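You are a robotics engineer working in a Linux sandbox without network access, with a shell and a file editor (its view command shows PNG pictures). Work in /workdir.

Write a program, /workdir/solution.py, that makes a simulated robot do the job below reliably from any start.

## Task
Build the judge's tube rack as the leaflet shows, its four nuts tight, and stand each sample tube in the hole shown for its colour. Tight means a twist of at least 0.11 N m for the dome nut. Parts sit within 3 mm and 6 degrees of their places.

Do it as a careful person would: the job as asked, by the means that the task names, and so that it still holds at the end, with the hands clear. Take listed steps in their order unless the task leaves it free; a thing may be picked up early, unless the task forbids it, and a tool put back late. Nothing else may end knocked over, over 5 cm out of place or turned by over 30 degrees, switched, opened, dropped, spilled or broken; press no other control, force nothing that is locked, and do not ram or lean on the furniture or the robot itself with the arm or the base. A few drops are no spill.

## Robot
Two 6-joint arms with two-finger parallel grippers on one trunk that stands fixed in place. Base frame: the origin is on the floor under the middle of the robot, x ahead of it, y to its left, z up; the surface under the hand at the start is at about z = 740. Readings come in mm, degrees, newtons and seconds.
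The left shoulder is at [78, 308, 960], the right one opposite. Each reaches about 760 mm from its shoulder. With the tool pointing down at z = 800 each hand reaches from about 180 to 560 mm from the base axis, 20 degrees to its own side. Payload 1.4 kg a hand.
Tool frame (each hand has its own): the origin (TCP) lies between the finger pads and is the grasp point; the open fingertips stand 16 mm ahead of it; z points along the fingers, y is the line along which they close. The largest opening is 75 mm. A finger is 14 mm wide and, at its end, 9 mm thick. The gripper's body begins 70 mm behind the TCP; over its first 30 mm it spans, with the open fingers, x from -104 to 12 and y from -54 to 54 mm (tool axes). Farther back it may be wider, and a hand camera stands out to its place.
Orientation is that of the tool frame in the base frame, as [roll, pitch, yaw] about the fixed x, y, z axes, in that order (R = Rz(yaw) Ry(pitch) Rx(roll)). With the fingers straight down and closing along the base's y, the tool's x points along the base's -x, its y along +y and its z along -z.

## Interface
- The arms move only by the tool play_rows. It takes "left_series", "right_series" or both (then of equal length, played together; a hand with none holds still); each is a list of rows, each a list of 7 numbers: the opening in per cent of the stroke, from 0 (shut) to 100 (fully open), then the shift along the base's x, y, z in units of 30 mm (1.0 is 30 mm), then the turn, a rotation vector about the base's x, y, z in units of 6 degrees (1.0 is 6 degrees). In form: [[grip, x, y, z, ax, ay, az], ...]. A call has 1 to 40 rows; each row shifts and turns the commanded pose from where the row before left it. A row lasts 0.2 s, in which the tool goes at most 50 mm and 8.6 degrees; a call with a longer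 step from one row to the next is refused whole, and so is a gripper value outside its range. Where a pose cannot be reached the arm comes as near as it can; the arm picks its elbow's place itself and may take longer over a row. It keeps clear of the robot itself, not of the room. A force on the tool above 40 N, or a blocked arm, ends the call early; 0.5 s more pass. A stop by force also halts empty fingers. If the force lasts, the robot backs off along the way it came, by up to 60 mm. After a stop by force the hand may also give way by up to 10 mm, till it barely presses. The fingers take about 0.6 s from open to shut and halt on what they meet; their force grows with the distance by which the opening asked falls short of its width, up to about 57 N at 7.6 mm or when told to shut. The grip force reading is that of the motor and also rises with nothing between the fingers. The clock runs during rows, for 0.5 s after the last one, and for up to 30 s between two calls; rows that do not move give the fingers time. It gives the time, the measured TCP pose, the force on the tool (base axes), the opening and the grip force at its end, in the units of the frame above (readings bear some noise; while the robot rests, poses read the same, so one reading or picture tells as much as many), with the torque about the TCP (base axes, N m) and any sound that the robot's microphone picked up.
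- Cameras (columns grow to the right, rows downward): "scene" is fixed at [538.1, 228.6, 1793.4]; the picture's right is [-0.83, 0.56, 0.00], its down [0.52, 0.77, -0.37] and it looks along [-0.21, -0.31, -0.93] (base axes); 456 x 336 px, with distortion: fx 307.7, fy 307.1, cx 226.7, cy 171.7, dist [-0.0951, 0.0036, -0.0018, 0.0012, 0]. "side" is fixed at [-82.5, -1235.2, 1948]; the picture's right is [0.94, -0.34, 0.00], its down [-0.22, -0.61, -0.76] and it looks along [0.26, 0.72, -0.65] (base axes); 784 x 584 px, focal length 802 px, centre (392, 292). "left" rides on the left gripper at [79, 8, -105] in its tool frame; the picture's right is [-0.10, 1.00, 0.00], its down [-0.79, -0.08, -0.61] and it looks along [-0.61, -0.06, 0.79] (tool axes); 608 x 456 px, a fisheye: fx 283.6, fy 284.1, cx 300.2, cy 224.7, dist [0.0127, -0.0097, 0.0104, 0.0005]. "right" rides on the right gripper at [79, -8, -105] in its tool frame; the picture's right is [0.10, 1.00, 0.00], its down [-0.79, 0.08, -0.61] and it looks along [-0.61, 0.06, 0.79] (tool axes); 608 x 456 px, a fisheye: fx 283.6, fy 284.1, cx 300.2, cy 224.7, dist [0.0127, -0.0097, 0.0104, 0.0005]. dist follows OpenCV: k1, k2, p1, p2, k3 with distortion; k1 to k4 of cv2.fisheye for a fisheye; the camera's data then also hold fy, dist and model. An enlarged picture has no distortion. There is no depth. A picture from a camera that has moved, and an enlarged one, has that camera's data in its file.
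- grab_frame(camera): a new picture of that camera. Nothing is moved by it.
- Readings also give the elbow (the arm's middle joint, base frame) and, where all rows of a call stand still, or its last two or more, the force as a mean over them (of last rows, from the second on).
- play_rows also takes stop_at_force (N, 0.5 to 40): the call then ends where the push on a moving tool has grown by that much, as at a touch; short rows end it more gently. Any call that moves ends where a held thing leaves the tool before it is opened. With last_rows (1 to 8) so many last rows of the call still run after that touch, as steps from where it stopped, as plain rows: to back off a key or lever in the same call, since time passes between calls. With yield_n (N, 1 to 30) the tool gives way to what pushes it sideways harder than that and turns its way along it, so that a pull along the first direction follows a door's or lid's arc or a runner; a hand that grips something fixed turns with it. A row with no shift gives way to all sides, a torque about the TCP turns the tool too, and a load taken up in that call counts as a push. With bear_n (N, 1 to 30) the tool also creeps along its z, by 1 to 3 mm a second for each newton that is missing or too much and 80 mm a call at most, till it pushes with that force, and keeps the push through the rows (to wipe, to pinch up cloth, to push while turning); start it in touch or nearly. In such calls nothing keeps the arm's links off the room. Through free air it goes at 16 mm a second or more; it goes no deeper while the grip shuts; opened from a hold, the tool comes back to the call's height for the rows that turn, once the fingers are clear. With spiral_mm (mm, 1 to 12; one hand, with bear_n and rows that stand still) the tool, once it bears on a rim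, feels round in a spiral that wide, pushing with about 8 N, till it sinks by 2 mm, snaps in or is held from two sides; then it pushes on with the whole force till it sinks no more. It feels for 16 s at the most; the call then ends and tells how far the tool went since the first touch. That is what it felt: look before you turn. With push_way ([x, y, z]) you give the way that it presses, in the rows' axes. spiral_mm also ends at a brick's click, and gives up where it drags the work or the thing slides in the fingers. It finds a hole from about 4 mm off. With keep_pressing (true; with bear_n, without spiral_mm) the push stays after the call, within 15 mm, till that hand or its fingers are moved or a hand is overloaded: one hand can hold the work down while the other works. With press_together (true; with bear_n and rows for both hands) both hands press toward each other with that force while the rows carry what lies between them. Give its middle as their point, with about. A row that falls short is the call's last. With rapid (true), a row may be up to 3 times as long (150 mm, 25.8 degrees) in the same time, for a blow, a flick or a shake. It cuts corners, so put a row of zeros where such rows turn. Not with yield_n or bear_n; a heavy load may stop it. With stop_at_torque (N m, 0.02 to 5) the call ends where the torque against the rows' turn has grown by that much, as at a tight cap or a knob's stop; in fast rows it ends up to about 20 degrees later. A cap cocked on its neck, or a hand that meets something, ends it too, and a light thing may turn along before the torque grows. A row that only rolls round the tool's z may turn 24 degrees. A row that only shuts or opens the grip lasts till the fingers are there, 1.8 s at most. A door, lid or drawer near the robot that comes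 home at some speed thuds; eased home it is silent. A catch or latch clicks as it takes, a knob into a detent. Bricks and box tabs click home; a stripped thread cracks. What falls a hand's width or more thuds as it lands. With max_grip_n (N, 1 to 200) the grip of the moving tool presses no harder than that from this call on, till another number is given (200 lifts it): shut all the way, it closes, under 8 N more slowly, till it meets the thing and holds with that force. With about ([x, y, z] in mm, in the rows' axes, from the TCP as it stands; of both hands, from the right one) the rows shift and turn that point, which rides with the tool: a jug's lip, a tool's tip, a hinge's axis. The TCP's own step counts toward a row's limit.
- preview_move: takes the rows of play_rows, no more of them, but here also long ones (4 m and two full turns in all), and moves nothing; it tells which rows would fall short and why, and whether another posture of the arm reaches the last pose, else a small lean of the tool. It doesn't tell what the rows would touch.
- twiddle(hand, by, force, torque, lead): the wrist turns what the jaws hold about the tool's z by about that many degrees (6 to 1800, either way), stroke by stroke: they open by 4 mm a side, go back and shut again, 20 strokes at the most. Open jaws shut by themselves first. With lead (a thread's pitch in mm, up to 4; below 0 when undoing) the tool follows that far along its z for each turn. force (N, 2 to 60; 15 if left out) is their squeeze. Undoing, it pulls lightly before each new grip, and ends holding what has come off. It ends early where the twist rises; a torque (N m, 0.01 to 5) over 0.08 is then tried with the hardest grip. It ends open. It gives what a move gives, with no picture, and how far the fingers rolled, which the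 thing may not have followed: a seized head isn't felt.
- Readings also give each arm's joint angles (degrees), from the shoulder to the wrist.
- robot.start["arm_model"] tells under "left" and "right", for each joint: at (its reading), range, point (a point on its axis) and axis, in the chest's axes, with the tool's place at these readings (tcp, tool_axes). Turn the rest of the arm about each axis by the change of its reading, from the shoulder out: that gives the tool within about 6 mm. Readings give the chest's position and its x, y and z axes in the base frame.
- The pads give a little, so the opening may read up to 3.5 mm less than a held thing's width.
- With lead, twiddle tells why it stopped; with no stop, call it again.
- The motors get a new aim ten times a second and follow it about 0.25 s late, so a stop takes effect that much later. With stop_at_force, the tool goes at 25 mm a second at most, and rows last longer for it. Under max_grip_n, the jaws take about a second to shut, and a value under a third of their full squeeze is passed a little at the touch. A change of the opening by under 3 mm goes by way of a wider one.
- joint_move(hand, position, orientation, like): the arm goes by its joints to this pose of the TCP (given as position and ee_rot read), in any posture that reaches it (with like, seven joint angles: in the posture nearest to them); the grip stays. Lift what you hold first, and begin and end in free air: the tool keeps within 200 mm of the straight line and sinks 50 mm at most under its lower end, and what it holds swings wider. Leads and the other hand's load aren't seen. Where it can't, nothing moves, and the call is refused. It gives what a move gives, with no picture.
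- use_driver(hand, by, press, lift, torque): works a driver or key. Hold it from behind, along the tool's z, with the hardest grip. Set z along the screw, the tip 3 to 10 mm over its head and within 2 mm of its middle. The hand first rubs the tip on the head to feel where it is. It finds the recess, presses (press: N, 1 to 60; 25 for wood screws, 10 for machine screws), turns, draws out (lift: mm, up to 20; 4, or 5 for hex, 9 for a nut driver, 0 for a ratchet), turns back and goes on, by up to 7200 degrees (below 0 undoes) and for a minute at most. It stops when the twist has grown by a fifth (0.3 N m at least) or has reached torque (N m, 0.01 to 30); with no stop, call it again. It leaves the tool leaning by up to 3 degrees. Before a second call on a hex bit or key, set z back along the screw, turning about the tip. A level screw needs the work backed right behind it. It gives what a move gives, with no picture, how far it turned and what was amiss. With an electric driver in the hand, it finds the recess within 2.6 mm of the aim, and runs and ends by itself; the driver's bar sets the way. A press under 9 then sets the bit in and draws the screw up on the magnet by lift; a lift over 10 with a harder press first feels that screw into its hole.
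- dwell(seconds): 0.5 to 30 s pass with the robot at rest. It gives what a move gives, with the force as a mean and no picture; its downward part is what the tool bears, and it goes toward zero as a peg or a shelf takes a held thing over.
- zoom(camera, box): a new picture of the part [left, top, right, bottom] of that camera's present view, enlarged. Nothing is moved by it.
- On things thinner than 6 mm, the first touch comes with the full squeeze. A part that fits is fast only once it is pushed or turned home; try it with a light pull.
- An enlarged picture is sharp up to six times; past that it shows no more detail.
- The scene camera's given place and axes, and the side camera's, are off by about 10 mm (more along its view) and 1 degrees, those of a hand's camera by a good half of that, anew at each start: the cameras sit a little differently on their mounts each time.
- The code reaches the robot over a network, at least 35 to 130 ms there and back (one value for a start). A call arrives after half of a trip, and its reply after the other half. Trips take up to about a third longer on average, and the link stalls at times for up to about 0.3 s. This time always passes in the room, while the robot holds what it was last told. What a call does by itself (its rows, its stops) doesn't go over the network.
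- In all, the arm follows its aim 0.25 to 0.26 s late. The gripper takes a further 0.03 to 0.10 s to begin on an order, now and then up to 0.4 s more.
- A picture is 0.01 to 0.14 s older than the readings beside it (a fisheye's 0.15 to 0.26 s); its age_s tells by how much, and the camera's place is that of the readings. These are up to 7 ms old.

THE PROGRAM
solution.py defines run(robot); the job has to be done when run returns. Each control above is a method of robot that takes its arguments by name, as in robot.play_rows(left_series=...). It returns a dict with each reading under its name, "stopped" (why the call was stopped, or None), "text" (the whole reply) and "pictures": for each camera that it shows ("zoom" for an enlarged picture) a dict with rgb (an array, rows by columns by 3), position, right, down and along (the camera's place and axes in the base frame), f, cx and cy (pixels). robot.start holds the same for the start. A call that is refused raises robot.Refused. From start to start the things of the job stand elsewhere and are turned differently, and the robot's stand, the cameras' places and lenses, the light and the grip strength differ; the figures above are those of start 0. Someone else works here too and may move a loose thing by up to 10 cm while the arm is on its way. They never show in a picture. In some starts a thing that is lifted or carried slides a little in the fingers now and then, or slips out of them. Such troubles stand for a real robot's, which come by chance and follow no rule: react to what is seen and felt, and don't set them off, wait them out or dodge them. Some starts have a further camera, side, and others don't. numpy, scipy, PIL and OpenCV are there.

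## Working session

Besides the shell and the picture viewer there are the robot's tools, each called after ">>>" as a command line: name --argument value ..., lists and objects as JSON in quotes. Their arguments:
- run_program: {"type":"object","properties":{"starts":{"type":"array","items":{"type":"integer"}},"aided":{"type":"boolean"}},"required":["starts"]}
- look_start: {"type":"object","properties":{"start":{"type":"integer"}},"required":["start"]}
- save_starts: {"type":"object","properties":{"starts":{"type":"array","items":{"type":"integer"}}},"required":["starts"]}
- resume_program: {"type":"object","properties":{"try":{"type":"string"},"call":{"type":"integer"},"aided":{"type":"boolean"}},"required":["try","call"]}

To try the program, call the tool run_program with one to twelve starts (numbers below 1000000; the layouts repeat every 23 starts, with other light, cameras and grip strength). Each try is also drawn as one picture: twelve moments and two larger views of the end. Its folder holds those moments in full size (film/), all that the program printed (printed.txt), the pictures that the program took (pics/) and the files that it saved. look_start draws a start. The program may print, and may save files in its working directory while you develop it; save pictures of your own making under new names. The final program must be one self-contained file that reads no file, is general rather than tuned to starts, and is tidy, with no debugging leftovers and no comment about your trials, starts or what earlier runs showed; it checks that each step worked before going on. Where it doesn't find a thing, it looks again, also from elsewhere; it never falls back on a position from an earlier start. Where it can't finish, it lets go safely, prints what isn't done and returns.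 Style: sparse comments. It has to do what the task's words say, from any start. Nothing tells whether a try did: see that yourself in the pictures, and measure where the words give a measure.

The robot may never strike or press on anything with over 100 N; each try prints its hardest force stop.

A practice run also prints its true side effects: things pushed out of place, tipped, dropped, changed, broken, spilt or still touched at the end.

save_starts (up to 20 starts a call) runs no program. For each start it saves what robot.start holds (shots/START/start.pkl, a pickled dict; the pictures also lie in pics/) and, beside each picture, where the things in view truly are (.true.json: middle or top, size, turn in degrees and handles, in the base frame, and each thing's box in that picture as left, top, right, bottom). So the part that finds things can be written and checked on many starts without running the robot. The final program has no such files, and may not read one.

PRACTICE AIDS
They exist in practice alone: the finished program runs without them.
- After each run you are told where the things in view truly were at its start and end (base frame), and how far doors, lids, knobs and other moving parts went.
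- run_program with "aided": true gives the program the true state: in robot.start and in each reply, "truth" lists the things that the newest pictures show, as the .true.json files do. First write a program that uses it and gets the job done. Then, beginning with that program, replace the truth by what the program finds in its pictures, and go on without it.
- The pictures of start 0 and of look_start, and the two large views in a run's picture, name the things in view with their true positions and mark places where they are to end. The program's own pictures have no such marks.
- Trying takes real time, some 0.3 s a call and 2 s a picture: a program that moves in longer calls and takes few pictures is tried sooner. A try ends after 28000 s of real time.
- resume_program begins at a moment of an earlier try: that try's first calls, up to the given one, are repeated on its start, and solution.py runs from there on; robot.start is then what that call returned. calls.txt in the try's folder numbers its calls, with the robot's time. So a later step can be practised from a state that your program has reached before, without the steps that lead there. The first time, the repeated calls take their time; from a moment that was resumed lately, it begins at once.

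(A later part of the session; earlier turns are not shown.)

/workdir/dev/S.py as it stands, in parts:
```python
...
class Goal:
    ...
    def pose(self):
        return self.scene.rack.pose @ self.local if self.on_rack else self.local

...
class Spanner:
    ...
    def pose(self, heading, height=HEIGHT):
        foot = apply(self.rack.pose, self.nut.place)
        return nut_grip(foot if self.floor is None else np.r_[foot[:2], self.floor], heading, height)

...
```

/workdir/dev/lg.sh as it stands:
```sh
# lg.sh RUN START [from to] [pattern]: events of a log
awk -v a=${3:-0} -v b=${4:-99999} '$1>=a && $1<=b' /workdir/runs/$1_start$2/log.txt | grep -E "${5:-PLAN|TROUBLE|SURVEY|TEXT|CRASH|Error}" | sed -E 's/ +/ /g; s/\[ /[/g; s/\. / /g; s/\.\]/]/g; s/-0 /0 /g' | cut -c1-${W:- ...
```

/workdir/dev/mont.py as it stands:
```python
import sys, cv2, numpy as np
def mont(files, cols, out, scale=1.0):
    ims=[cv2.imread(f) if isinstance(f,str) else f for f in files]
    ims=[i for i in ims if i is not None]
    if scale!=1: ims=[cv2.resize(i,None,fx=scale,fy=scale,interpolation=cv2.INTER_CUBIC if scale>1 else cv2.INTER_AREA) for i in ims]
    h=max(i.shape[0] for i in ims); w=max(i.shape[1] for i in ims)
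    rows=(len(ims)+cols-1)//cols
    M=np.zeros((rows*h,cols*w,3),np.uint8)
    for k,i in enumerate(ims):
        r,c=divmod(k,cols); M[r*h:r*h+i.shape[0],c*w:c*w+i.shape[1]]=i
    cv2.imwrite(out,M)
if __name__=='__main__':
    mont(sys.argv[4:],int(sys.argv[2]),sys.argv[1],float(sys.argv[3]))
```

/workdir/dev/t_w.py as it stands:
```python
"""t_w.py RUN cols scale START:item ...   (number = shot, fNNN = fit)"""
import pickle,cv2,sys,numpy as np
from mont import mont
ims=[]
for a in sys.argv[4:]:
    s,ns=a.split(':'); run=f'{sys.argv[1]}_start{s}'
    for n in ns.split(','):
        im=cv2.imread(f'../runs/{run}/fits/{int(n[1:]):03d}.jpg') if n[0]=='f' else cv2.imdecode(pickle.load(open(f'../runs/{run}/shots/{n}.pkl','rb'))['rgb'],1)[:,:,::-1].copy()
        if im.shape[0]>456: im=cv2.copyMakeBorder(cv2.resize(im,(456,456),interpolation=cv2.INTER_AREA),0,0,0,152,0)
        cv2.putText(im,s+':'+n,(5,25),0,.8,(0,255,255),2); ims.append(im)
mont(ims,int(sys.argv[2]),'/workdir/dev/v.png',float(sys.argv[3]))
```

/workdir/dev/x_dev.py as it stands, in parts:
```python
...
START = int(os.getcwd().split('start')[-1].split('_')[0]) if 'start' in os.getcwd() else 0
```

```bash
cd /workdir/dev; python3 t_w.py 032 4 0.66 68:f22,f23,f24,f25 55:f27,f28 63:f44,f45; cd ..; grep -h examine_tip runs/032_*/log.txt | awk '{print $5}' | sort -n | tr '\n' ' '; echo; for s in 46 47 48 50 51 53 55 58 59 61 63 68; do awk -v s=$s '/PLAN/{k=$3; for(i=1;i<=NF;i++) if($i=="lean") l=$(i+1)} /examine_tip/{gsub(/[][]/," "); t=sprintf("%s %s %s,%s", k, $5, $6, $7)} /thread_on.examine_seat/{ if(t!="") printf "%s %s L%s seat %s|", s, t, l, $5; t=""}' runs/032_start$s/log.txt; done | tr '|' '\n' | sort -k5,5 | awk '{printf "%s %s %s %s %s %s | ", $5,$1,substr($2,1,1),$3,$4,$7; if(NR%4==0) print ""}'
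```

```text
0.00 0.00 0.00 0.38 0.49 0.49 0.50 0.54 0.54 0.54 0.56 0.56 0.57 0.57 0.57 0.58 0.60 0.60 0.64 0.64 0.66 0.68 0.68 0.68 0.68 0.69 0.69 0.69 0.70 0.70 0.70 0.70 0.71 0.71 0.71 0.72 0.72 0.72 0.72 0.73 0.74 0.74 0.74 0.75 0.75 0.75 0.75 0.77 0.77 0.78 0.78 0.79 0.79 0.79 0.79 0.80 0.80 0.80 0.80 0.81 0.81 0.82 0.82 0.82 0.82 0.82 0.82 0.83 0.83 0.84 0.84 0.85 0.85 0.85 0.86 0.86 0.86 0.86 0.86 0.87 0.87 0.87 0.87 0.87 0.88 0.88 0.88 0.89 0.89 0.89 0.89 0.90 0.90 0.90 0.91 0.92 0.92 0.93 0.93 0.94 0.95 0.96 
L0 46 l 0.78 -0.7,0.6 0.74 | L0 46 l 0.87 1.1,0.7 0.81 | L0 46 s 0.66 -1.9,0.6 0.75 | L0 46 s 0.70 -0.1,-1. 0.69 | 
L0 47 l 0.79 0.3,-0.1 0.76 | L0 47 l 0.82 0.2,0.2 0.78 | L0 47 n 0.57 -1.4,0.5 0.76 | L0 47 s 0.89 0.7,-0.5 0.77 | 
L0 48 s 0.88 0.5,0.1 0.80 | L0 51 l 0.90 0.2,0.6 0.76 | L0 51 n 0.85 0.4,0.8 0.84 | L0 51 s 0.58 -1.5,-2.1 0.77 | 
L0 51 s 0.69 -1.7,-0.6 0.78 | L0 53 s 0.82 0.6,0.2 0.72 | L0 53 s 0.85 0.1,-0.8 0.71 | L0 55 s 0.79 0.9,0.2 0.76 | 
L0 55 s 0.80 0.1,-0.5 0.69 | L0 61 s 0.68 -1.1,1.4 0.78 | L0 63 l 0.87 0.8,-0.5 0.73 | L0 63 s 0.57 -1.,0.6 0.77 | 
L0 63 s 0.86 -0.4,-0.5 0.72 | L0 68 s 0.75 0.3,0.6 0.73 | L12 46 l 0.84 0.6,-0.2 0.70 | L12 46 n 0.87 0.8,0.8 0.20 | 
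L12 46 s 0.93 0.7,-0.3 0.51 | L12 47 l 0.79 0.7,0.3 0.77 | L12 47 s 0.93 0.6,-0.3 0.72 | L12 50 n 0.82 -0.6,-0.4 0.75 | 
L12 50 n 0.92 0.9,0.8 0.84 | L12 50 s 0.94 0.8,0.6 0.78 | L12 51 l 0.83 -0.1,-0.1 0.69 | L12 55 s 0.96 0.4,0.8 0.70 | 
L12 58 l 0.89 1.7,0.7 0.80 | L12 58 s 0.92 0.8,0.7 0.62 | L12 59 s 0.89 -0.8,0.3 0.69 | L12 61 s 0.86 1.1,0.7 0.69 | 
L15 48 s 0.49 -1.9,1.7 0.79 | L15 48 s 0.57 0.7,0.1 0.78 | L15 59 s 0.80 -1.3,0.6 0.80 | L15 68 s 0.54 -1.9,1.1 0.76 | 
L25 46 l 0.77 0.5,0.5 0.71 | L25 46 s 0.74 0.1,1.2 0.76 | L25 47 l 0.86 0.6,-0.2 0.78 | L25 47 n 0.82 0.7,-0.3 0.78 | 
L25 47 s 0.49 -1.6,-0.1 0.77 | L25 50 l 0.79 0.9,-0.2 0.84 | L25 50 l 0.87 0.3,0.6 0.66 | L25 50 l 0.88 1.2,0.7 0.67 | 
L25 50 s 0.71 -0.9,0.4 0.81 | L25 50 s 0.75 0.6,0.3 0.76 | L25 51 l 0.71 0.6,-0.3 0.81 | L25 51 l 0.91 -0.1,1. 0.77 | 
L25 51 n 0.86 0.3,-0.4 0.87 | L25 51 s 0.69 1.2,0.8 0.76 | L25 53 s 0.84 0.7,1. 0.54 | L25 58 l 0.72 0.7,1.3 0.76 | 
L25 58 l 0.88 1.9,1.3 0.73 | L25 58 s 0.54 -2.1,-0.1 0.79 | L25 58 s 0.80 0.8,0.6 0.78 | L25 59 l 0.89 0.5,-0.8 0.72 | 
L25 59 l 0.90 -0.1,0.4 0.77 | L25 59 l 0.90 0.,0. 0.71 | L25 59 s 0.82 0.4,-0.5 0.50 | L25 63 l 0.78 2.2,1.5 0.33 | 
L25 63 l 0.86 0.2,-0.1 0.76 | L25 63 s 0.82 1.5,-0.3 0.53 | L35 59 s 0.00 0.,0. 0.96 | L36 47 s 0.72 0.9,-0.9 0.73 | 
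L36 48 s 0.77 0.,-0. 0.74 | L36 50 l 0.71 0.1,-0.2 0.78 | L36 50 n 0.74 0.2,0.5 0.85 | L36 50 s 0.69 -0.8,-1.2 0.81 | 
L36 51 s 0.70 4.1,0.2 0.77 | L36 58 s 0.81 2.1,-3.8 0.74 | L36 61 s 0.64 0.3,-0.3 0.77 | L36 68 s 0.38 -1.,-0.3 0.75 | 
L42 53 s 0.87 0.2,-1.7 0.82 | L46 55 s 0.60 1.9,-2.2 0.29 | L46 58 l 0.56 2.3,-1.1 0.30 | L46 61 s 0.72 1.2,1.8 0.65 | 
L46 63 l 0.75 1.7,-1.5 0.40 | L46 63 s 0.54 1.8,-1.6 0.74 | L46 68 s 0.70 2.7,-1.6 0.35 | 
```

View /workdir/dev/v.png

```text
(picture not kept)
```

```bash
cd /workdir
cd dev; W=125 bash lg.sh 032 50 772 978 . | grep -vE 'CHECK|shift.arc' | sed -E 's/lag \[[^]]*\] //' | cut -c1-110 | head -60
```

```text
 772 r move.thread_on [467.4 -214.2 859.6] F [1 0 -1] M -0.06 -0.02 0.01 yaw -165 op 22.6 
 772 fit065 thread_on.examine_seat pic82 0.84 [1.7 -0.1 3.9 1.3 0 40.1] 
 772 STEP 18 calls 489 parts 11 wall 1589
 776 r go.travel [468.7 -214.6 860.9] F [1 0 -0] M 0.0 0.01 0.0 yaw -79 op 23.5 
 777 r advance.screw_down [468.9 -215.6 861.9] F [3 1 -0] M 0.01 0.04 -0.06 yaw -79 op 23.5 
 777 fit066 screw_down.examine_slab pic83 0.87 [0.2 -0.2 1.3 -0.2 0.3 0.2] 87 87 87 87 87
 780 fit067 screw_down.examine_seat pic84 0.85 [-0.3 0.4 3.2 -0.6 0.8 39.7] 
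 780 r glide.line [470.4 -213 854.2] F [-3 0 -0] M 0.03 0.01 0.0 yaw -105 op 23.5 
 781 r onward.line [468.2 -215.3 851.6] F [-3 -1 -2] M -0.02 0.0 -0.08 yaw -105 op 23.5 
 782 r onward.line [468.9 -214.8 853.2] F [4 1 1] M 0.0 0.01 -0.01 yaw -105 op 23.5 
 785 r onward.line [469.2 -215.4 826.5] F [2 1 6] M 0.02 0.14 0.01 yaw -105 op 23.5 
 786 r glide.line [470.2 -213.7 831 ] F [-3 -2 -0] M 0.01 -0.02 0.03 yaw -105 op 23.5 
 793 r stroke.arc [469.2 -213.6 829.3] F [2 0 4] M -0.01 -0.07 0.03 yaw 102 op 14.3 
 805 r stroke.arc [469 -214.4 831.4] F [-2 -2 6] M 0.04 -0.09 -0.01 yaw 102 op 14.7 
 817 r stroke.arc [469.1 -214.5 830.9] F [4 -1 4] M -0.02 0.08 0.06 yaw 102 op 14.7 
 830 r stroke.arc [469.2 -214.1 831.6] F [7 -1 4] M -0.1 0.06 0.07 yaw 102 op 14.7 
 843 r stroke.arc [469.6 -214.6 831.1] F [3 0 3] M 0.06 -0.01 0.03 yaw 102 op 14.5 
 855 fit068 screw_down.examine_slab pic85 0.86 [-0.1 0.4 -0.5 0.1 0.5 0.3] 86 86 86 86 86
 855 r stroke.arc [469.7 -214.1 832.3] F [2 -1 3] M -0.01 -0.07 0.02 yaw 102 op 14.7 
 867 r stroke.arc [469.9 -214.9 832.8] F [2 -1 5] M -0.1 -0.04 0.04 yaw 102 op 14.4 
 880 r stroke.arc [470.1 -215.4 832.2] F [3 0 3] M -0.09 0.0 0.03 yaw 102 op 14.5 
 892 r stroke.arc [469.9 -214.9 832.7] F [7 1 2] M -0.08 0.12 0.02 yaw 102 op 14.6 
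 905 r stroke.arc [469.7 -214.6 832.5] F [3 0 3] M -0.03 0.0 0.04 yaw 102 op 14.2 
 917 fit069 screw_down.examine_slab pic86 0.88 [-0.1 -0.1 -1.7 0.2 0.3 0.1] 88 87 88 88 88
 917 r stroke.arc [470 -214.6 832.3] F [3 1 2] M -0.05 0.05 0.06 yaw 102 op 14.5 
 931 r stroke.arc [470.2 -215.6 831.7] F [4 -1 3] M -0.14 0.0 0.04 yaw 102 op 14.7 
 940 r stroke.arc [469.2 -217.4 832.5] F [-1 1 0] M -0.04 0.03 -0.06 yaw -113 op 14.7 stopped in row 7 (r
 944 fit070 screw_down.examine_slab pic87 0.91 [-0.5 0.2 0.2 0.8 0.4 0.2] 91 91 91 83 78
 944 r tighten.fingers [470 -214.5 831.6] F [4 1 1] M -0.09 -0.01 0.0 yaw -113 op 14.3 
 946 r tighten.arc [469.8 -214.6 830.1] F [1 2 9] M 0.14 0.09 0.09 yaw -115 op 14.3 
 947 r tighten.arc [470 -214.8 830.9] F [-4 0 8] M 0.01 -0.05 0.17 yaw -117 op 14.3 
 949 r tighten.arc [470 -214.7 830.8] F [2 2 10] M 0.08 0.08 0.15 yaw -120 op 14.3 
 951 r tighten.arc [470 -214.7 830.8] F [3 1 10] M -0.04 0.11 0.18 yaw -123 op 14.3 
 952 r tighten.arc [470 -214.8 830.5] F [-4 0 10] M 0.04 0.16 0.25 yaw -126 op 14.3 
 953 r tighten.twist [470 -214.9 830.5] F [-5 0 7] M -0.07 0.02 0.15 yaw -126 op 14.3 
 954 r tighten.twist [470 -214.9 830.5] F [-4 0 9] M -0.05 0.08 0.15 yaw -127 op 14.3 
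 955 r tighten.twist [470 -214.9 830.5] F [-4 0 9] M -0.16 0.0 0.15 yaw -127 op 14.3 
 957 r tighten.arc [470.2 -214.8 830.6] F [-5 1 8] M 0.06 0.03 0.25 yaw -129 op 14.3 
 958 r tighten.twist [470.2 -214.9 830.6] F [-3 1 8] M -0.01 0.06 0.19 yaw -129 op 14.3 
 958 r tighten.twist [470.2 -214.8 830.6] F [-4 1 8] M -0.1 -0.01 0.18 yaw -129 op 14.3 
 959 r tighten.twist [470.2 -214.8 830.6] F [-4 1 8] M -0.13 -0.05 0.18 yaw -130 op 14.3 
 961 r tighten.arc [470.2 -215 830.5] F [-1 2 10] M -0.08 0.06 0.24 yaw -132 op 14.3 
 962 r tighten.twist [470.2 -215 830.5] F [1 2 9] M -0.15 0.04 0.2 yaw -132 op 14.3 
 963 r tighten.twist [470.2 -214.9 830.5] F [1 1 10] M -0.09 0.03 0.18 yaw -132 op 14.3 
 964 r tighten.twist [470.2 -214.9 830.5] F [0 1 9] M -0.16 0.02 0.13 yaw -132 op 14.3 
 965 r tighten.arc [470.3 -214.9 830.4] F [-4 0 8] M -0.02 0.02 0.24 yaw -135 op 14.3 
 966 r tighten.twist [470.2 -214.8 830.4] F [-4 0 7] M -0.09 0.06 0.22 yaw -135 op 14.3 
 967 r tighten.twist [470.2 -214.8 830.4] F [-4 0 8] M 0.05 0.03 0.18 yaw -135 op 14.3 
 968 r tighten.twist [470.2 -214.7 830.4] F [-4 0 8] M 0.1 0.0 0.16 yaw -135 op 14.3 
 969 r tighten.arc [470.2 -215.1 830.3] F [-4 -1 8] M 0.12 0.0 0.28 yaw -138 op 14.3 
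 970 r tighten.twist [470.2 -215 830.3] F [-3 0 9] M 0.0 0.02 0.26 yaw -138 op 14.3 
 971 r tighten.twist [470.2 -214.9 830.3] F [-3 0 8] M 0.06 0.05 0.22 yaw -138 op 14.3 
 972 r tighten.twist [470.2 -214.9 830.3] F [-3 -1 9] M 0.11 0.02 0.23 yaw -138 op 14.3 
 974 r tighten.arc [470.5 -214.4 831.7] F [-2 -2 -0] M -0.03 -0.12 0.06 yaw -138 op 14.3 
 977 r glide.line [470.6 -214.3 858.5] F [0 0 0] M -0.03 -0.05 -0.01 yaw -138 op 24.1 
 978 r advance.screw_down [470.5 -214.3 858.5] F [0 0 -1] M 0.0 -0.05 -0.01 yaw -138 op 24.1 
 978 fit071 screw_down.examine_slab pic88 0.94 [0.3 0 0.5 0.3 0.2 -0.6] 94 94 94 77 75
 978 fit072 screw_down.examine_seat pic89 0.85 [-0.1 1 -1.1 0 0.9 8.9] 
 978 STEP 19 calls 559 parts 11 wall 2512
 978 PLAN nut [432 -43 740] right lean 0 cost 0.3 -> rack [63 -19 60] drop 0
```

```bash
cd /workdir; for s in 47 50 51; do echo "== $s"; awk '/STEP/{printf "\n"} /fit.*screw_down.examine_slab/{gsub(/[][]/," "); printf "(%s %.0f,%.0f,%.0f) ", $5,$6,$7,$11} /stroke.arc/{n=split($0,a," "); for(i=1;i<=n;i++) if(a[i]=="M") printf "%s%s ", a[i+3], ($0~/twist|torque/?"!":"")} /tighten.arc/{n=split($0,a," "); for(i=1;i<=n;i++) if(a[i]=="M") printf "T%s ", a[i+3]}' runs/032_start$s/log.txt | grep . ; done
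```

```text
== 47
(0.63 0,-5,-4) 0.03 0.08 0.04 0.05 0.03 (0.61 3,5,4) 0.07 0.05 0.05 0.02 0.03 (0.57 -3,0,-0) 0.03 0.05 -0.06! (0.72 -2,1,0) T0.13 T0.12 T0.18 T0.17 T0.22 T0.22 T0.28 T0.27 T0.29 T0.1 (0.83 2,-0,-1) 
(0.86 -1,-2,-1) 0.04 0.03 0.04 0.01 0.04 (0.87 1,-1,-0) 0.04 0.01 0.04 0.04 0.03 (0.85 0,-0,-1) 0.07 0.06 -0.08! (0.84 1,0,-0) T0.13 T0.16 T0.17 T0.18 T0.21 T0.19 T0.24 T0.24 T0.29 T0.03 (0.85 0,0,-0) 
== 50
(0.87 0,-0,0) 0.03 -0.01 0.06 0.07 0.03 (0.86 -0,0,0) 0.02 0.04 0.03 0.02 0.04 (0.88 -0,-0,0) 0.06 0.04 -0.06! (0.91 -0,0,0) T0.09 T0.17 T0.15 T0.18 T0.25 T0.25 T0.24 T0.24 T0.28 T0.06 (0.94 0,-0,-1) 
(0.83 -0,-1,-0) 0.04 0.01 0.05 0.04 -0.02 (0.82 -0,0,-0) -0.02 0.05 0.0 0.07 0.01 (0.83 -0,0,-0) -0.01 0.12 -0.08! (0.84 0,-0,-0) T0.14 T0.15 T0.22 T0.18 T0.23 T0.22 T0.23 T0.36 T0.07 (0.69 -3,2,-0) 
(0.95 -1,1,-1) 0.02! (0.81 -0,0,-0) -0.08! (0.79 2,-7,-6) 0.03 -0.05! (0.79 3,-8,-7) 0.01 (0.80 -0,0,-0) -0.07! (0.63 2,-7,-7) 0.02 -0.05! (0.85 2,-8,-6) 0.04 -0.05! (0.82 2,-8,-8) 0.04 -0.04! (0.84 2,-8,-7) 0.01 -0.1! (0.82 2,-8,-8) 0.07 (0.82 1,-0,1) -0.04! (0.84 1,-5,-5) T0.03 T0.01 T0.08 T0.05 T0.01 T0.04 T0.05 T0.05 T0.1 T0.06 T0.01 -0.11! (0.82 0,-1,0) T0.03 T0.06 T0.04 T0.05 T0.0 T-0.01 T0.02 T0.03 T0.06 T-0.03 -0.06! (0.86 0,1,-2) T0.03 T0.04 T0.07 T0.05 T0.04 T0.06 T0.04 T0.02 T0.03 T0.04 T-0.05 -0.08! (0.86 2,-9,-7) T0.01 T0.01 T0.06 T0.04 T0.12 T0.08 T0.08 T0.06 T0.09 T0.09 T-0.03 -0.06! (0.78 -0,-0,-0) T0.11 T0.16 T0.2 T0.24 T0.2 T0.19 T0.3 T0.03 (0.92 -0,0,-0) 
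== 51
(0.83 1,0,0) 0.02 0.04 0.03 0.01 0.04 (0.75 -0,-0,0) 0.03 0.03 0.02 0.02 0.02 (0.74 0,0,0) 0.02 0.03 -0.09! (0.87 0,-1,-0) T0.14 T0.17 T0.19 T0.16 T0.15 T0.14 T0.2 T0.33 T0.25 T0.29 T0.04 0.02! (0.85 2,4,-3) T0.23 T0.29 T0.35 T0.05 (0.88 0,-1,-1) 
(0.80 -0,-1,-1) 0.0 0.03 0.04 0.06 -0.02 (0.79 -0,-0,-0) 0.04 0.02 0.04 0.04 0.07 (0.73 -0,1,-0) 0.0 0.04 -0.08! (0.79 -0,-1,-0) T0.13 T0.1 T0.16 T0.16 T0.19 T0.21 T0.22 T0.29 T0.26 T0.04 0.07! (0.83 0,-0,-0) T0.29 T0.3 T0.04 (0.84 -0,0,-1) 
```

```bash
cd /workdir/dev; W=140 bash lg.sh 032 50 1400 1765 'stroke.arc|settle|onward.line|examine_seat|tighten.arc' | sed -E 's/lag \[[^]]*\] //; s/stopped in row ([0-9]+).*/STOP\1/' | cut -c1-100 | awk '/tighten/{n++; if(n%5) next} {print}' | head -48; W=150 bash lg.sh 032 50 1400 1765 'fit' | awk '{printf "%s:%s:%s ", $1,$2,$4}'
```

```text
 1403 r onward.line [426 -219.2 843.3] F [0 0 0] M 0.0 0.04 0.06 yaw -165 op 14.6 
 1404 r onward.line [425.4 -219.2 842.1] F [-4 -1 1] M 0.02 0.0 -0.04 yaw -165 op 14.6 
 1406 r onward.line [430.2 -218.1 838.3] F [-2 0 8] M -0.03 0.12 -0.02 yaw -165 op 14.6 
 1409 r onward.line [425.7 -219.5 842.1] F [-2 0 -1] M 0.02 0.0 -0.03 yaw -165 op 14.6 
 1410 r onward.line [427.5 -218.5 843.3] F [-4 0 0] M 0.02 -0.02 -0.02 yaw -164 op 14.6 
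 1411 r onward.line [425.2 -219.3 841.5] F [2 0 -1] M 0.01 0.01 0.05 yaw -165 op 14.6 
 1413 r onward.line [430.8 -217.9 837.8] F [-2 -1 7] M 0.01 0.12 0.05 yaw -165 op 14.6 
 1416 r onward.line [424.4 -219.5 842.5] F [2 1 -2] M 0.02 -0.04 -0.01 yaw -164 op 14.6 
 1417 r onward.line [423.5 -219.8 843.1] F [0 1 -0] M 0.0 0.02 -0.02 yaw -164 op 14.6 
 1419 r onward.line [423.6 -219.7 835 ] F [-2 -1 5] M -0.01 0.05 0.01 yaw -165 op 14.6 
 1424 fit093 thread_on.examine_seat pic135 0.85 [-0.8 0.7 2 3.2 0.7 39.7] 
 1433 fit095 screw_down.examine_seat pic137 0.88 [-1.1 1.4 4.6 0.7 1 40.3] 
 1434 r onward.line [433.1 -217.8 852.8] F [-4 -1 0] M 0.0 0.01 0.03 yaw -105 op 23.6 
 1436 r onward.line [432.8 -218.1 827.3] F [4 2 10] M 0.01 -0.02 0.06 yaw -105 op 23.5 
 1442 r stroke.arc [431 -218.5 829.7] F [1 1 1] M -0.07 -0.14 0.02 yaw -139 op 14.5 STOP7
 1450 r stroke.arc [430 -216.8 830.3] F [3 2 2] M -0.04 -0.13 -0.08 yaw -141 op 14.7 STOP12
 1466 r stroke.arc [429.6 -209 830.6] F [3 4 0] M 0.05 -0.05 0.03 yaw 103 op 14.5 
 1475 r stroke.arc [431 -210.7 830.7] F [1 1 0] M -0.03 -0.13 -0.05 yaw -147 op 14.5 STOP13
 1489 r stroke.arc [429.2 -203.1 831.5] F [-1 3 3] M -0.07 0.05 0.01 yaw 103 op 14.5 
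 1500 r stroke.arc [431.5 -205.6 830.7] F [4 3 3] M -0.02 -0.03 -0.07 yaw -154 op 14.5 STOP14
 1515 r stroke.arc [431.4 -198.6 830.9] F [1 3 0] M 0.09 -0.1 0.02 yaw 103 op 14.6 
 1524 r stroke.arc [434.8 -201.7 832.4] F [3 3 2] M -0.04 -0.04 -0.05 yaw -166 op 14.7 STOP15
 1535 r stroke.arc [432.8 -195.6 831.5] F [2 3 1] M -0.05 0.0 0.04 yaw 103 op 14.8 
 1545 r stroke.arc [435.8 -197 832.2] F [-3 0 0] M -0.09 -0.02 -0.05 yaw -170 op 14.5 STOP16
 1559 r stroke.arc [434.8 -190.5 831.4] F [3 2 1] M 0.01 0.05 0.04 yaw 103 op 14.7 
 1568 r stroke.arc [437.8 -192.7 832.4] F [4 2 2] M -0.08 0.01 -0.04 yaw 180 op 14.7 STOP17
 1581 r stroke.arc [437.4 -186.4 832.1] F [0 2 1] M 0.1 -0.07 0.01 yaw 103 op 14.4 
 1590 r stroke.arc [440 -188.3 831.9] F [7 1 1] M 0.04 0.11 -0.1 yaw 178 op 14.6 STOP17
 1603 r stroke.arc [439.6 -181.9 831.4] F [0 3 1] M 0.11 -0.01 0.07 yaw 103 op 14.3 
 1613 r stroke.arc [442.3 -186 831.6] F [-4 -1 -0] M 0.02 -0.07 -0.04 yaw 170 op 14.8 STOP18
 1626 r tighten.arc [439.8 -187.4 831.3] F [-4 0 8] M -0.03 -0.16 0.01 yaw -145 op 14.0 
 1634 r tighten.arc [438.9 -186.1 831.3] F [-3 1 10] M -0.1 -0.08 0.06 yaw -160 op 14.0 
 1645 r stroke.arc [441 -184.4 832.1] F [-5 0 -1] M 0.07 -0.07 -0.11 yaw 161 op 14.3 STOP17
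 1658 r tighten.arc [443.9 -187.5 829.4] F [-4 1 8] M -0.18 -0.11 0.05 yaw -90 op 14.0 
 1666 r tighten.arc [442.9 -187.2 829.4] F [-2 1 8] M -0.18 0.06 0.06 yaw -105 op 14.0 
 1675 r stroke.arc [441.6 -183.1 831.3] F [-4 -1 0] M -0.01 -0.05 -0.06 yaw 166 op 14.6 STOP16
 1686 r tighten.arc [442.8 -184.9 829.6] F [-3 0 9] M 0.07 0.04 0.05 yaw -145 op 14.1 
 1695 r tighten.arc [442.7 -184.7 829.7] F [4 1 10] M -0.07 0.03 0.03 yaw -160 op 14.1 
 1707 r stroke.arc [446.7 -182.8 830.8] F [-5 -2 0] M -0.03 -0.05 -0.08 yaw 165 op 14.7 STOP16
 1719 r tighten.arc [442 -185.4 830.7] F [-4 0 9] M -0.02 -0.12 0.06 yaw -143 op 13.9 
 1727 r tighten.arc [440.7 -184.1 830.6] F [-5 0 8] M 0.06 -0.11 0.06 yaw -158 op 13.9 
 1737 r stroke.arc [446.9 -184.3 832 ] F [3 2 3] M -0.04 -0.01 -0.06 yaw -119 op 15.0 STOP5
 1745 r tighten.arc [447.9 -181.7 831.2] F [-3 1 9] M -0.01 -0.03 0.16 yaw -124 op 14.1 
 1756 r tighten.arc [447.9 -181.8 830.8] F [-5 1 10] M -0.18 -0.1 0.3 yaw -138 op 14.1 
 1765 fit112 screw_down.examine_seat pic154 0.82 [-1.5 1 1 -0.3 1.3 8.9] 
1403:fit092:pic134 1424:fit093:pic135 1430:fit094:pic136 1433:fit095:pic137 1450:fit096:pic138 1466:fit097:pic139 1489:fit098:pic140 1500:fit099:pic141 1515:fit100:pic142 1535:fit101:pic143 1559:fit102:pic144 1581:fit103:pic145 1603:fit104:pic146 1613:fit105:pic147 1618:fit106:pic148 1651:fit107:pic149 1680:fit108:pic150 1714:fit109:pic151 1742:fit110:pic152 1765:fit111:pic153 1765:fit112:pic154 
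```

```bash
cd /workdir/dev; F='s/lag \[([^]]*)\]/L(\1)/; s/ M [-0-9. ]*yaw/ y/; s/stopped in row ([0-9]+).*/STOP\1/; s/\.line//'; W=150 bash lg.sh 032 59 340 368 . | grep -vE 'CHECK|STEP' | sed -E "$F" | cut -c1-110; echo; W=150 bash lg.sh 032 59 767 800 . | grep -vE 'CHECK|STEP' | sed -E "$F" | cut -c1-110; echo;  W=150 bash lg.sh 032 53 596 609 . | grep -vE 'CHECK|STEP' | sed -E "$F" | cut -c1-110; echo; W=150 bash lg.sh 032 47 506 519 . | grep -vE 'CHECK|STEP' | sed -E "$F" | cut -c1-110
```

```text
 342 r go.travel [343.2 9.7 815.2] L(-1.5 0.3 -0.3) F [-1 -2 2] y -135 op 30.1 
 343 r move.pick [344.5 8.9 816.2] L(-1.5 0.3 -0.3) F [-1 -2 1] y -135 op 30.1 
 345 fit024 examine.examine_part pic47 0.65 [0.7 0.9 0.2 0 0 -2 ] 65 30 49 46 50 41
 345 r glide [349.9 15.5 817 ] L(-1.1 -0.6 1.1) F [-1 -2 1] y -142 op 30.1 
 347 r glide [350.2 15.8 779.3] L(-0.8 -0.2 1.5) F [0 0 2] y -142 op 30.1 
 348 r onward [351 16.2 777 ] L(-0.8 0 0.7) F [0 -2 2] y -142 op 30.1 
 350 r onward [351.3 15.3 759.4] L(-0.4 -0.8 4.3) F [-15 -14 26] y -142 op 30.1 
 350 r onward [351.2 14.8 760.4] L(-0.2 -2.2 8.9) F [-5 -5 8] y -142 op 30.0 STOP2
 352 r onward [351.9 15.2 759.6] L(0.9 -0.9 3.8) F [-15 -14 20] y -142 op 29.8 STOP2
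 352 TROUBLE Trouble the fingers met something on their way down @ work>advance>move>pick
 353 r glide [351.7 15.5 779.2] L(-0.3 0.1 -0.6) F [1 2 -2] y -142 op 30.0 
 353 PLAN short lying [353 18 746] right lean 42 cost 3.6 -> rack [-63 19 0] drop 0
 356 r go.travel [350.7 16.1 815.7] L(-0.9 -0.4 -1.1) F [0 1 -1] y -142 op 30.0 
 357 r move.pick [349.8 16.5 815.5] L(-0.9 -0.4 -1.1) F [0 0 -2] y -142 op 30.0 
 359 fit025 examine.examine_part pic48 0.74 [-0.8 -1.1 0.4 0 0 4.7] 74 42 48 41 21 43
 359 r glide [346.5 11.4 816.6] L(-0.8 0.2 -0.5) F [2 3 -3] y -136 op 30.0 
 360 r glide [347.2 10.2 778.6] L(-0.1 -1.1 -0.5) F [0 0 2] y -136 op 30.0 
 361 r onward [346.7 12 778.9] L(-0.9 -0.4 -0.6) F [1 0 2] y -135 op 30.0 
 363 r onward [347 11.9 760.3] L(-1.2 0.2 2.7) F [-11 -11 21] y -135 op 29.9 
 364 r onward [347.5 11.4 761.2] L(-1 0.3 6.8) F [-5 -5 8] y -135 op 29.9 STOP2
 365 r onward [347.6 11.3 760.2] L(0.2 0 3.2) F [-13 -14 23] y -135 op 29.9 
 366 r pick.fingers [347.3 12.1 761.2] L(0.2 0.7 4.3) F [-5 -4 4] y -135 op 26.3 STOP1
 367 r pick.fingers [347.4 11.9 761.5] L(0.1 -0.2 0.3) F [-1 1 2] y -135 op 30.0 
 367 TROUBLE Trouble the fingers missed the short @ work>advance>move>pick

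 767 l move.thread_on [329.7 -146.2 849 ] L(1.1 1.9 -1.7) F [0 1 -1] y 127 op 19.6 
 767 fit055 thread_on.examine_seat pic102 0.72 [-0.1 0.9 -1.3 0 0 0 ] 
 767 PLAN long [755 41 740] left lean 64 cost 9.6 -> [355 15 740] drop 0
 773 l go.travel [745.4 45.7 842.3] L(2.1 0.6 0.3) F [-4 1 0] y 160 op 30.2 
 774 l move.pick [745.6 45.3 845.1] L(2.2 0.5 0.8) F [-5 2 0] y 160 op 30.2 
 774 fit056 examine.examine_part pic103 0.63 [0.5 -0.5 0.8 0 0 0 ] 34 63 23 44 34 31
 774 PLAN long [764 36 741] left lean 67 rough cost 15.7 -> [355 15 740] drop 0
 779 l go.travel [753.9 44.4 838.7] L(0.4 1.7 -1.7) F [-2 2 1] y 82 op 19.9 
 779 l move.pick [754.7 46.6 837.4] L(0.4 1.7 -1.6) F [-3 2 0] y 82 op 19.9 
 781 fit057 examine.examine_part pic104 0.82 [-2.9 3.4 1.1 0 0 0 ] 40 82 40
 781 l glide [745.7 47.1 836.7] L(0.2 2.2 -4.1) F [9 -3 -1] y 82 op 19.9 
 782 l glide [747 45.6 802.9] L(1.4 0.8 0.3) F [-5 3 2] y 82 op 19.9 
 783 l onward [746.3 44.8 802.5] L(2 0.8 0.1) F [3 -1 0] y 82 op 19.9 
 785 l onward [745.3 45.2 781.4] L(1.7 1.2 0.8) F [0 -1 1] y 82 op 19.9 
 786 l onward [745.3 44.9 780.7] L(1.4 1.3 0.8) F [-6 2 2] y 82 op 19.9 
 787 l onward [747 45.2 779.6] L(2.7 1.6 2.8) F [-6 2 4] y 81 op 19.8 
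 789 l pick.fingers [745.5 45.2 774.3] L(1.2 1.6 -2.8) F [4 -3 -1] y 82 op 0.7 
 790 l pick.fingers [745.3 44.3 774.9] L(1 0.7 -2.1) F [1 -1 -2] y 82 op 19.6 
 790 TROUBLE Trouble the fingers missed the long @ work>advance>move>pick
 792 l glide [745.6 45.7 812.3] L(0.4 1.5 -2.6) F [5 -2 -2] y 82 op 19.6 
 792 PLAN long [756 39 741] left lean 64 rough cost 14.5 -> [355 15 740] drop 0
 798 l go.travel [744.6 39.5 838.8] L(0.5 0.9 -1.7) F [5 -2 -2] y -117 op 19.6 
 798 l move.pick [744.8 39.7 840.2] L(0.5 0.9 -1.7) F [4 -2 -2] y -117 op 19.6 
 798 fit058 examine.examine_part pic105 0.19 [1 1 0 0 0 0.4] 12 19 12 14 19 15
 798 TROUBLE Lost a small part is not where it was @ work>advance>move>pick>examine>examine_part
 800 l glide [745.7 40.3 859.9] L(0.9 0.6 -0.3) F [-10 4 2] y -117 op 19.6 

 598 r go.travel [426.6 -378.6 826.1] L(-0.4 0.2 -0.8) F [3 0 -1] y -137 op 29.9 
 599 r move.pick [426.6 -379.6 825.3] L(-0.5 0.2 -0.8) F [3 -1 -1] y -137 op 29.9 
 600 fit038 examine.examine_part pic87 0.77 [0.7 -1.9 -0.1 0 0 1.2] 77 36 46
 600 r glide [428.6 -379.4 826.4] L(-0.2 0.1 -0.5) F [-2 1 -0] y -139 op 29.9 
 601 r glide [428.4 -379.9 780.4] L(-0.4 -0.4 1.5) F [0 0 2] y -139 op 29.9 
 602 r onward [429.1 -379.3 778.1] L(-0.1 -0.3 0.6) F [0 0 1] y -139 op 29.9 
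 604 r onward [428.7 -379.6 759 ] L(-0.2 -0.4 2.8) F [-3 0 5] y -139 op 29.8 
 605 r onward [428.6 -380.4 758.6] L(-0.4 -1.4 4.4) F [0 1 10] y -139 op 29.8 
 606 r onward [428.6 -379.3 758.2] L(-0.5 -1.3 5.7) F [-1 1 11] y -139 op 29.8 
 607 r pick.fingers [428 -379.1 759.4] L(-1.1 -1 6.9) F [-6 1 5] y -139 op 24.6 STOP1
 608 r pick.fingers [427.1 -379.2 759.7] L(-0.9 -0.1 0.3) F [-3 1 2] y -139 op 29.7 
 608 TROUBLE Trouble the fingers missed the short @ work>advance>move>pick

 507 fit053 examine.examine_slab pic70 0.52 [-0.9 1.9 3.7 0.2 0 -0.3] 52 52 52 52 52 52 52 26 34 15 24 20 24 1
 507 l glide [593.7 58.6 829.8] L(0.4 0.7 -3 ) F [3 -1 -2] y 137 op 38.3 
 508 l glide [592.5 59.1 794.9] L(-0.8 1.1 0.2) F [-1 1 1] y 137 op 38.3 
 509 l onward [592.7 56.5 793.9] L(-1.4 -0.4 -0.7) F [8 -3 -1] y 137 op 38.3 
 510 l onward [593.5 58.2 793.6] L(-1.2 -0.1 -1.8) F [-3 1 1] y 137 op 38.3 
 511 l onward [593.6 58.2 793.8] L(-1 0.1 -2.7) F [0 0 0] y 137 op 38.3 
 513 l onward [594 57.9 775.3] L(-0.3 0 -0.2) F [0 0 1] y 137 op 38.3 
 514 l onward [594.7 56.6 773.6] L(1.1 -1.4 0.7) F [4 -2 2] y 136 op 38.2 
 515 l onward [594.9 57.5 773.7] L(2.7 -1.8 1.8) F [5 -1 2] y 137 op 38.4 
 518 l pick.fingers [599.4 54.8 779 ] L(7 -4.5 7.2) F [5 -1 5] y 137 op 0.4 
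 519 l pick.fingers [601.7 54 780.4] L(9.3 -5.4 8.7) F [4 -2 1] y 136 op 37.9 
 519 TROUBLE Trouble the fingers missed the plate @ work>advance>move>pick
```

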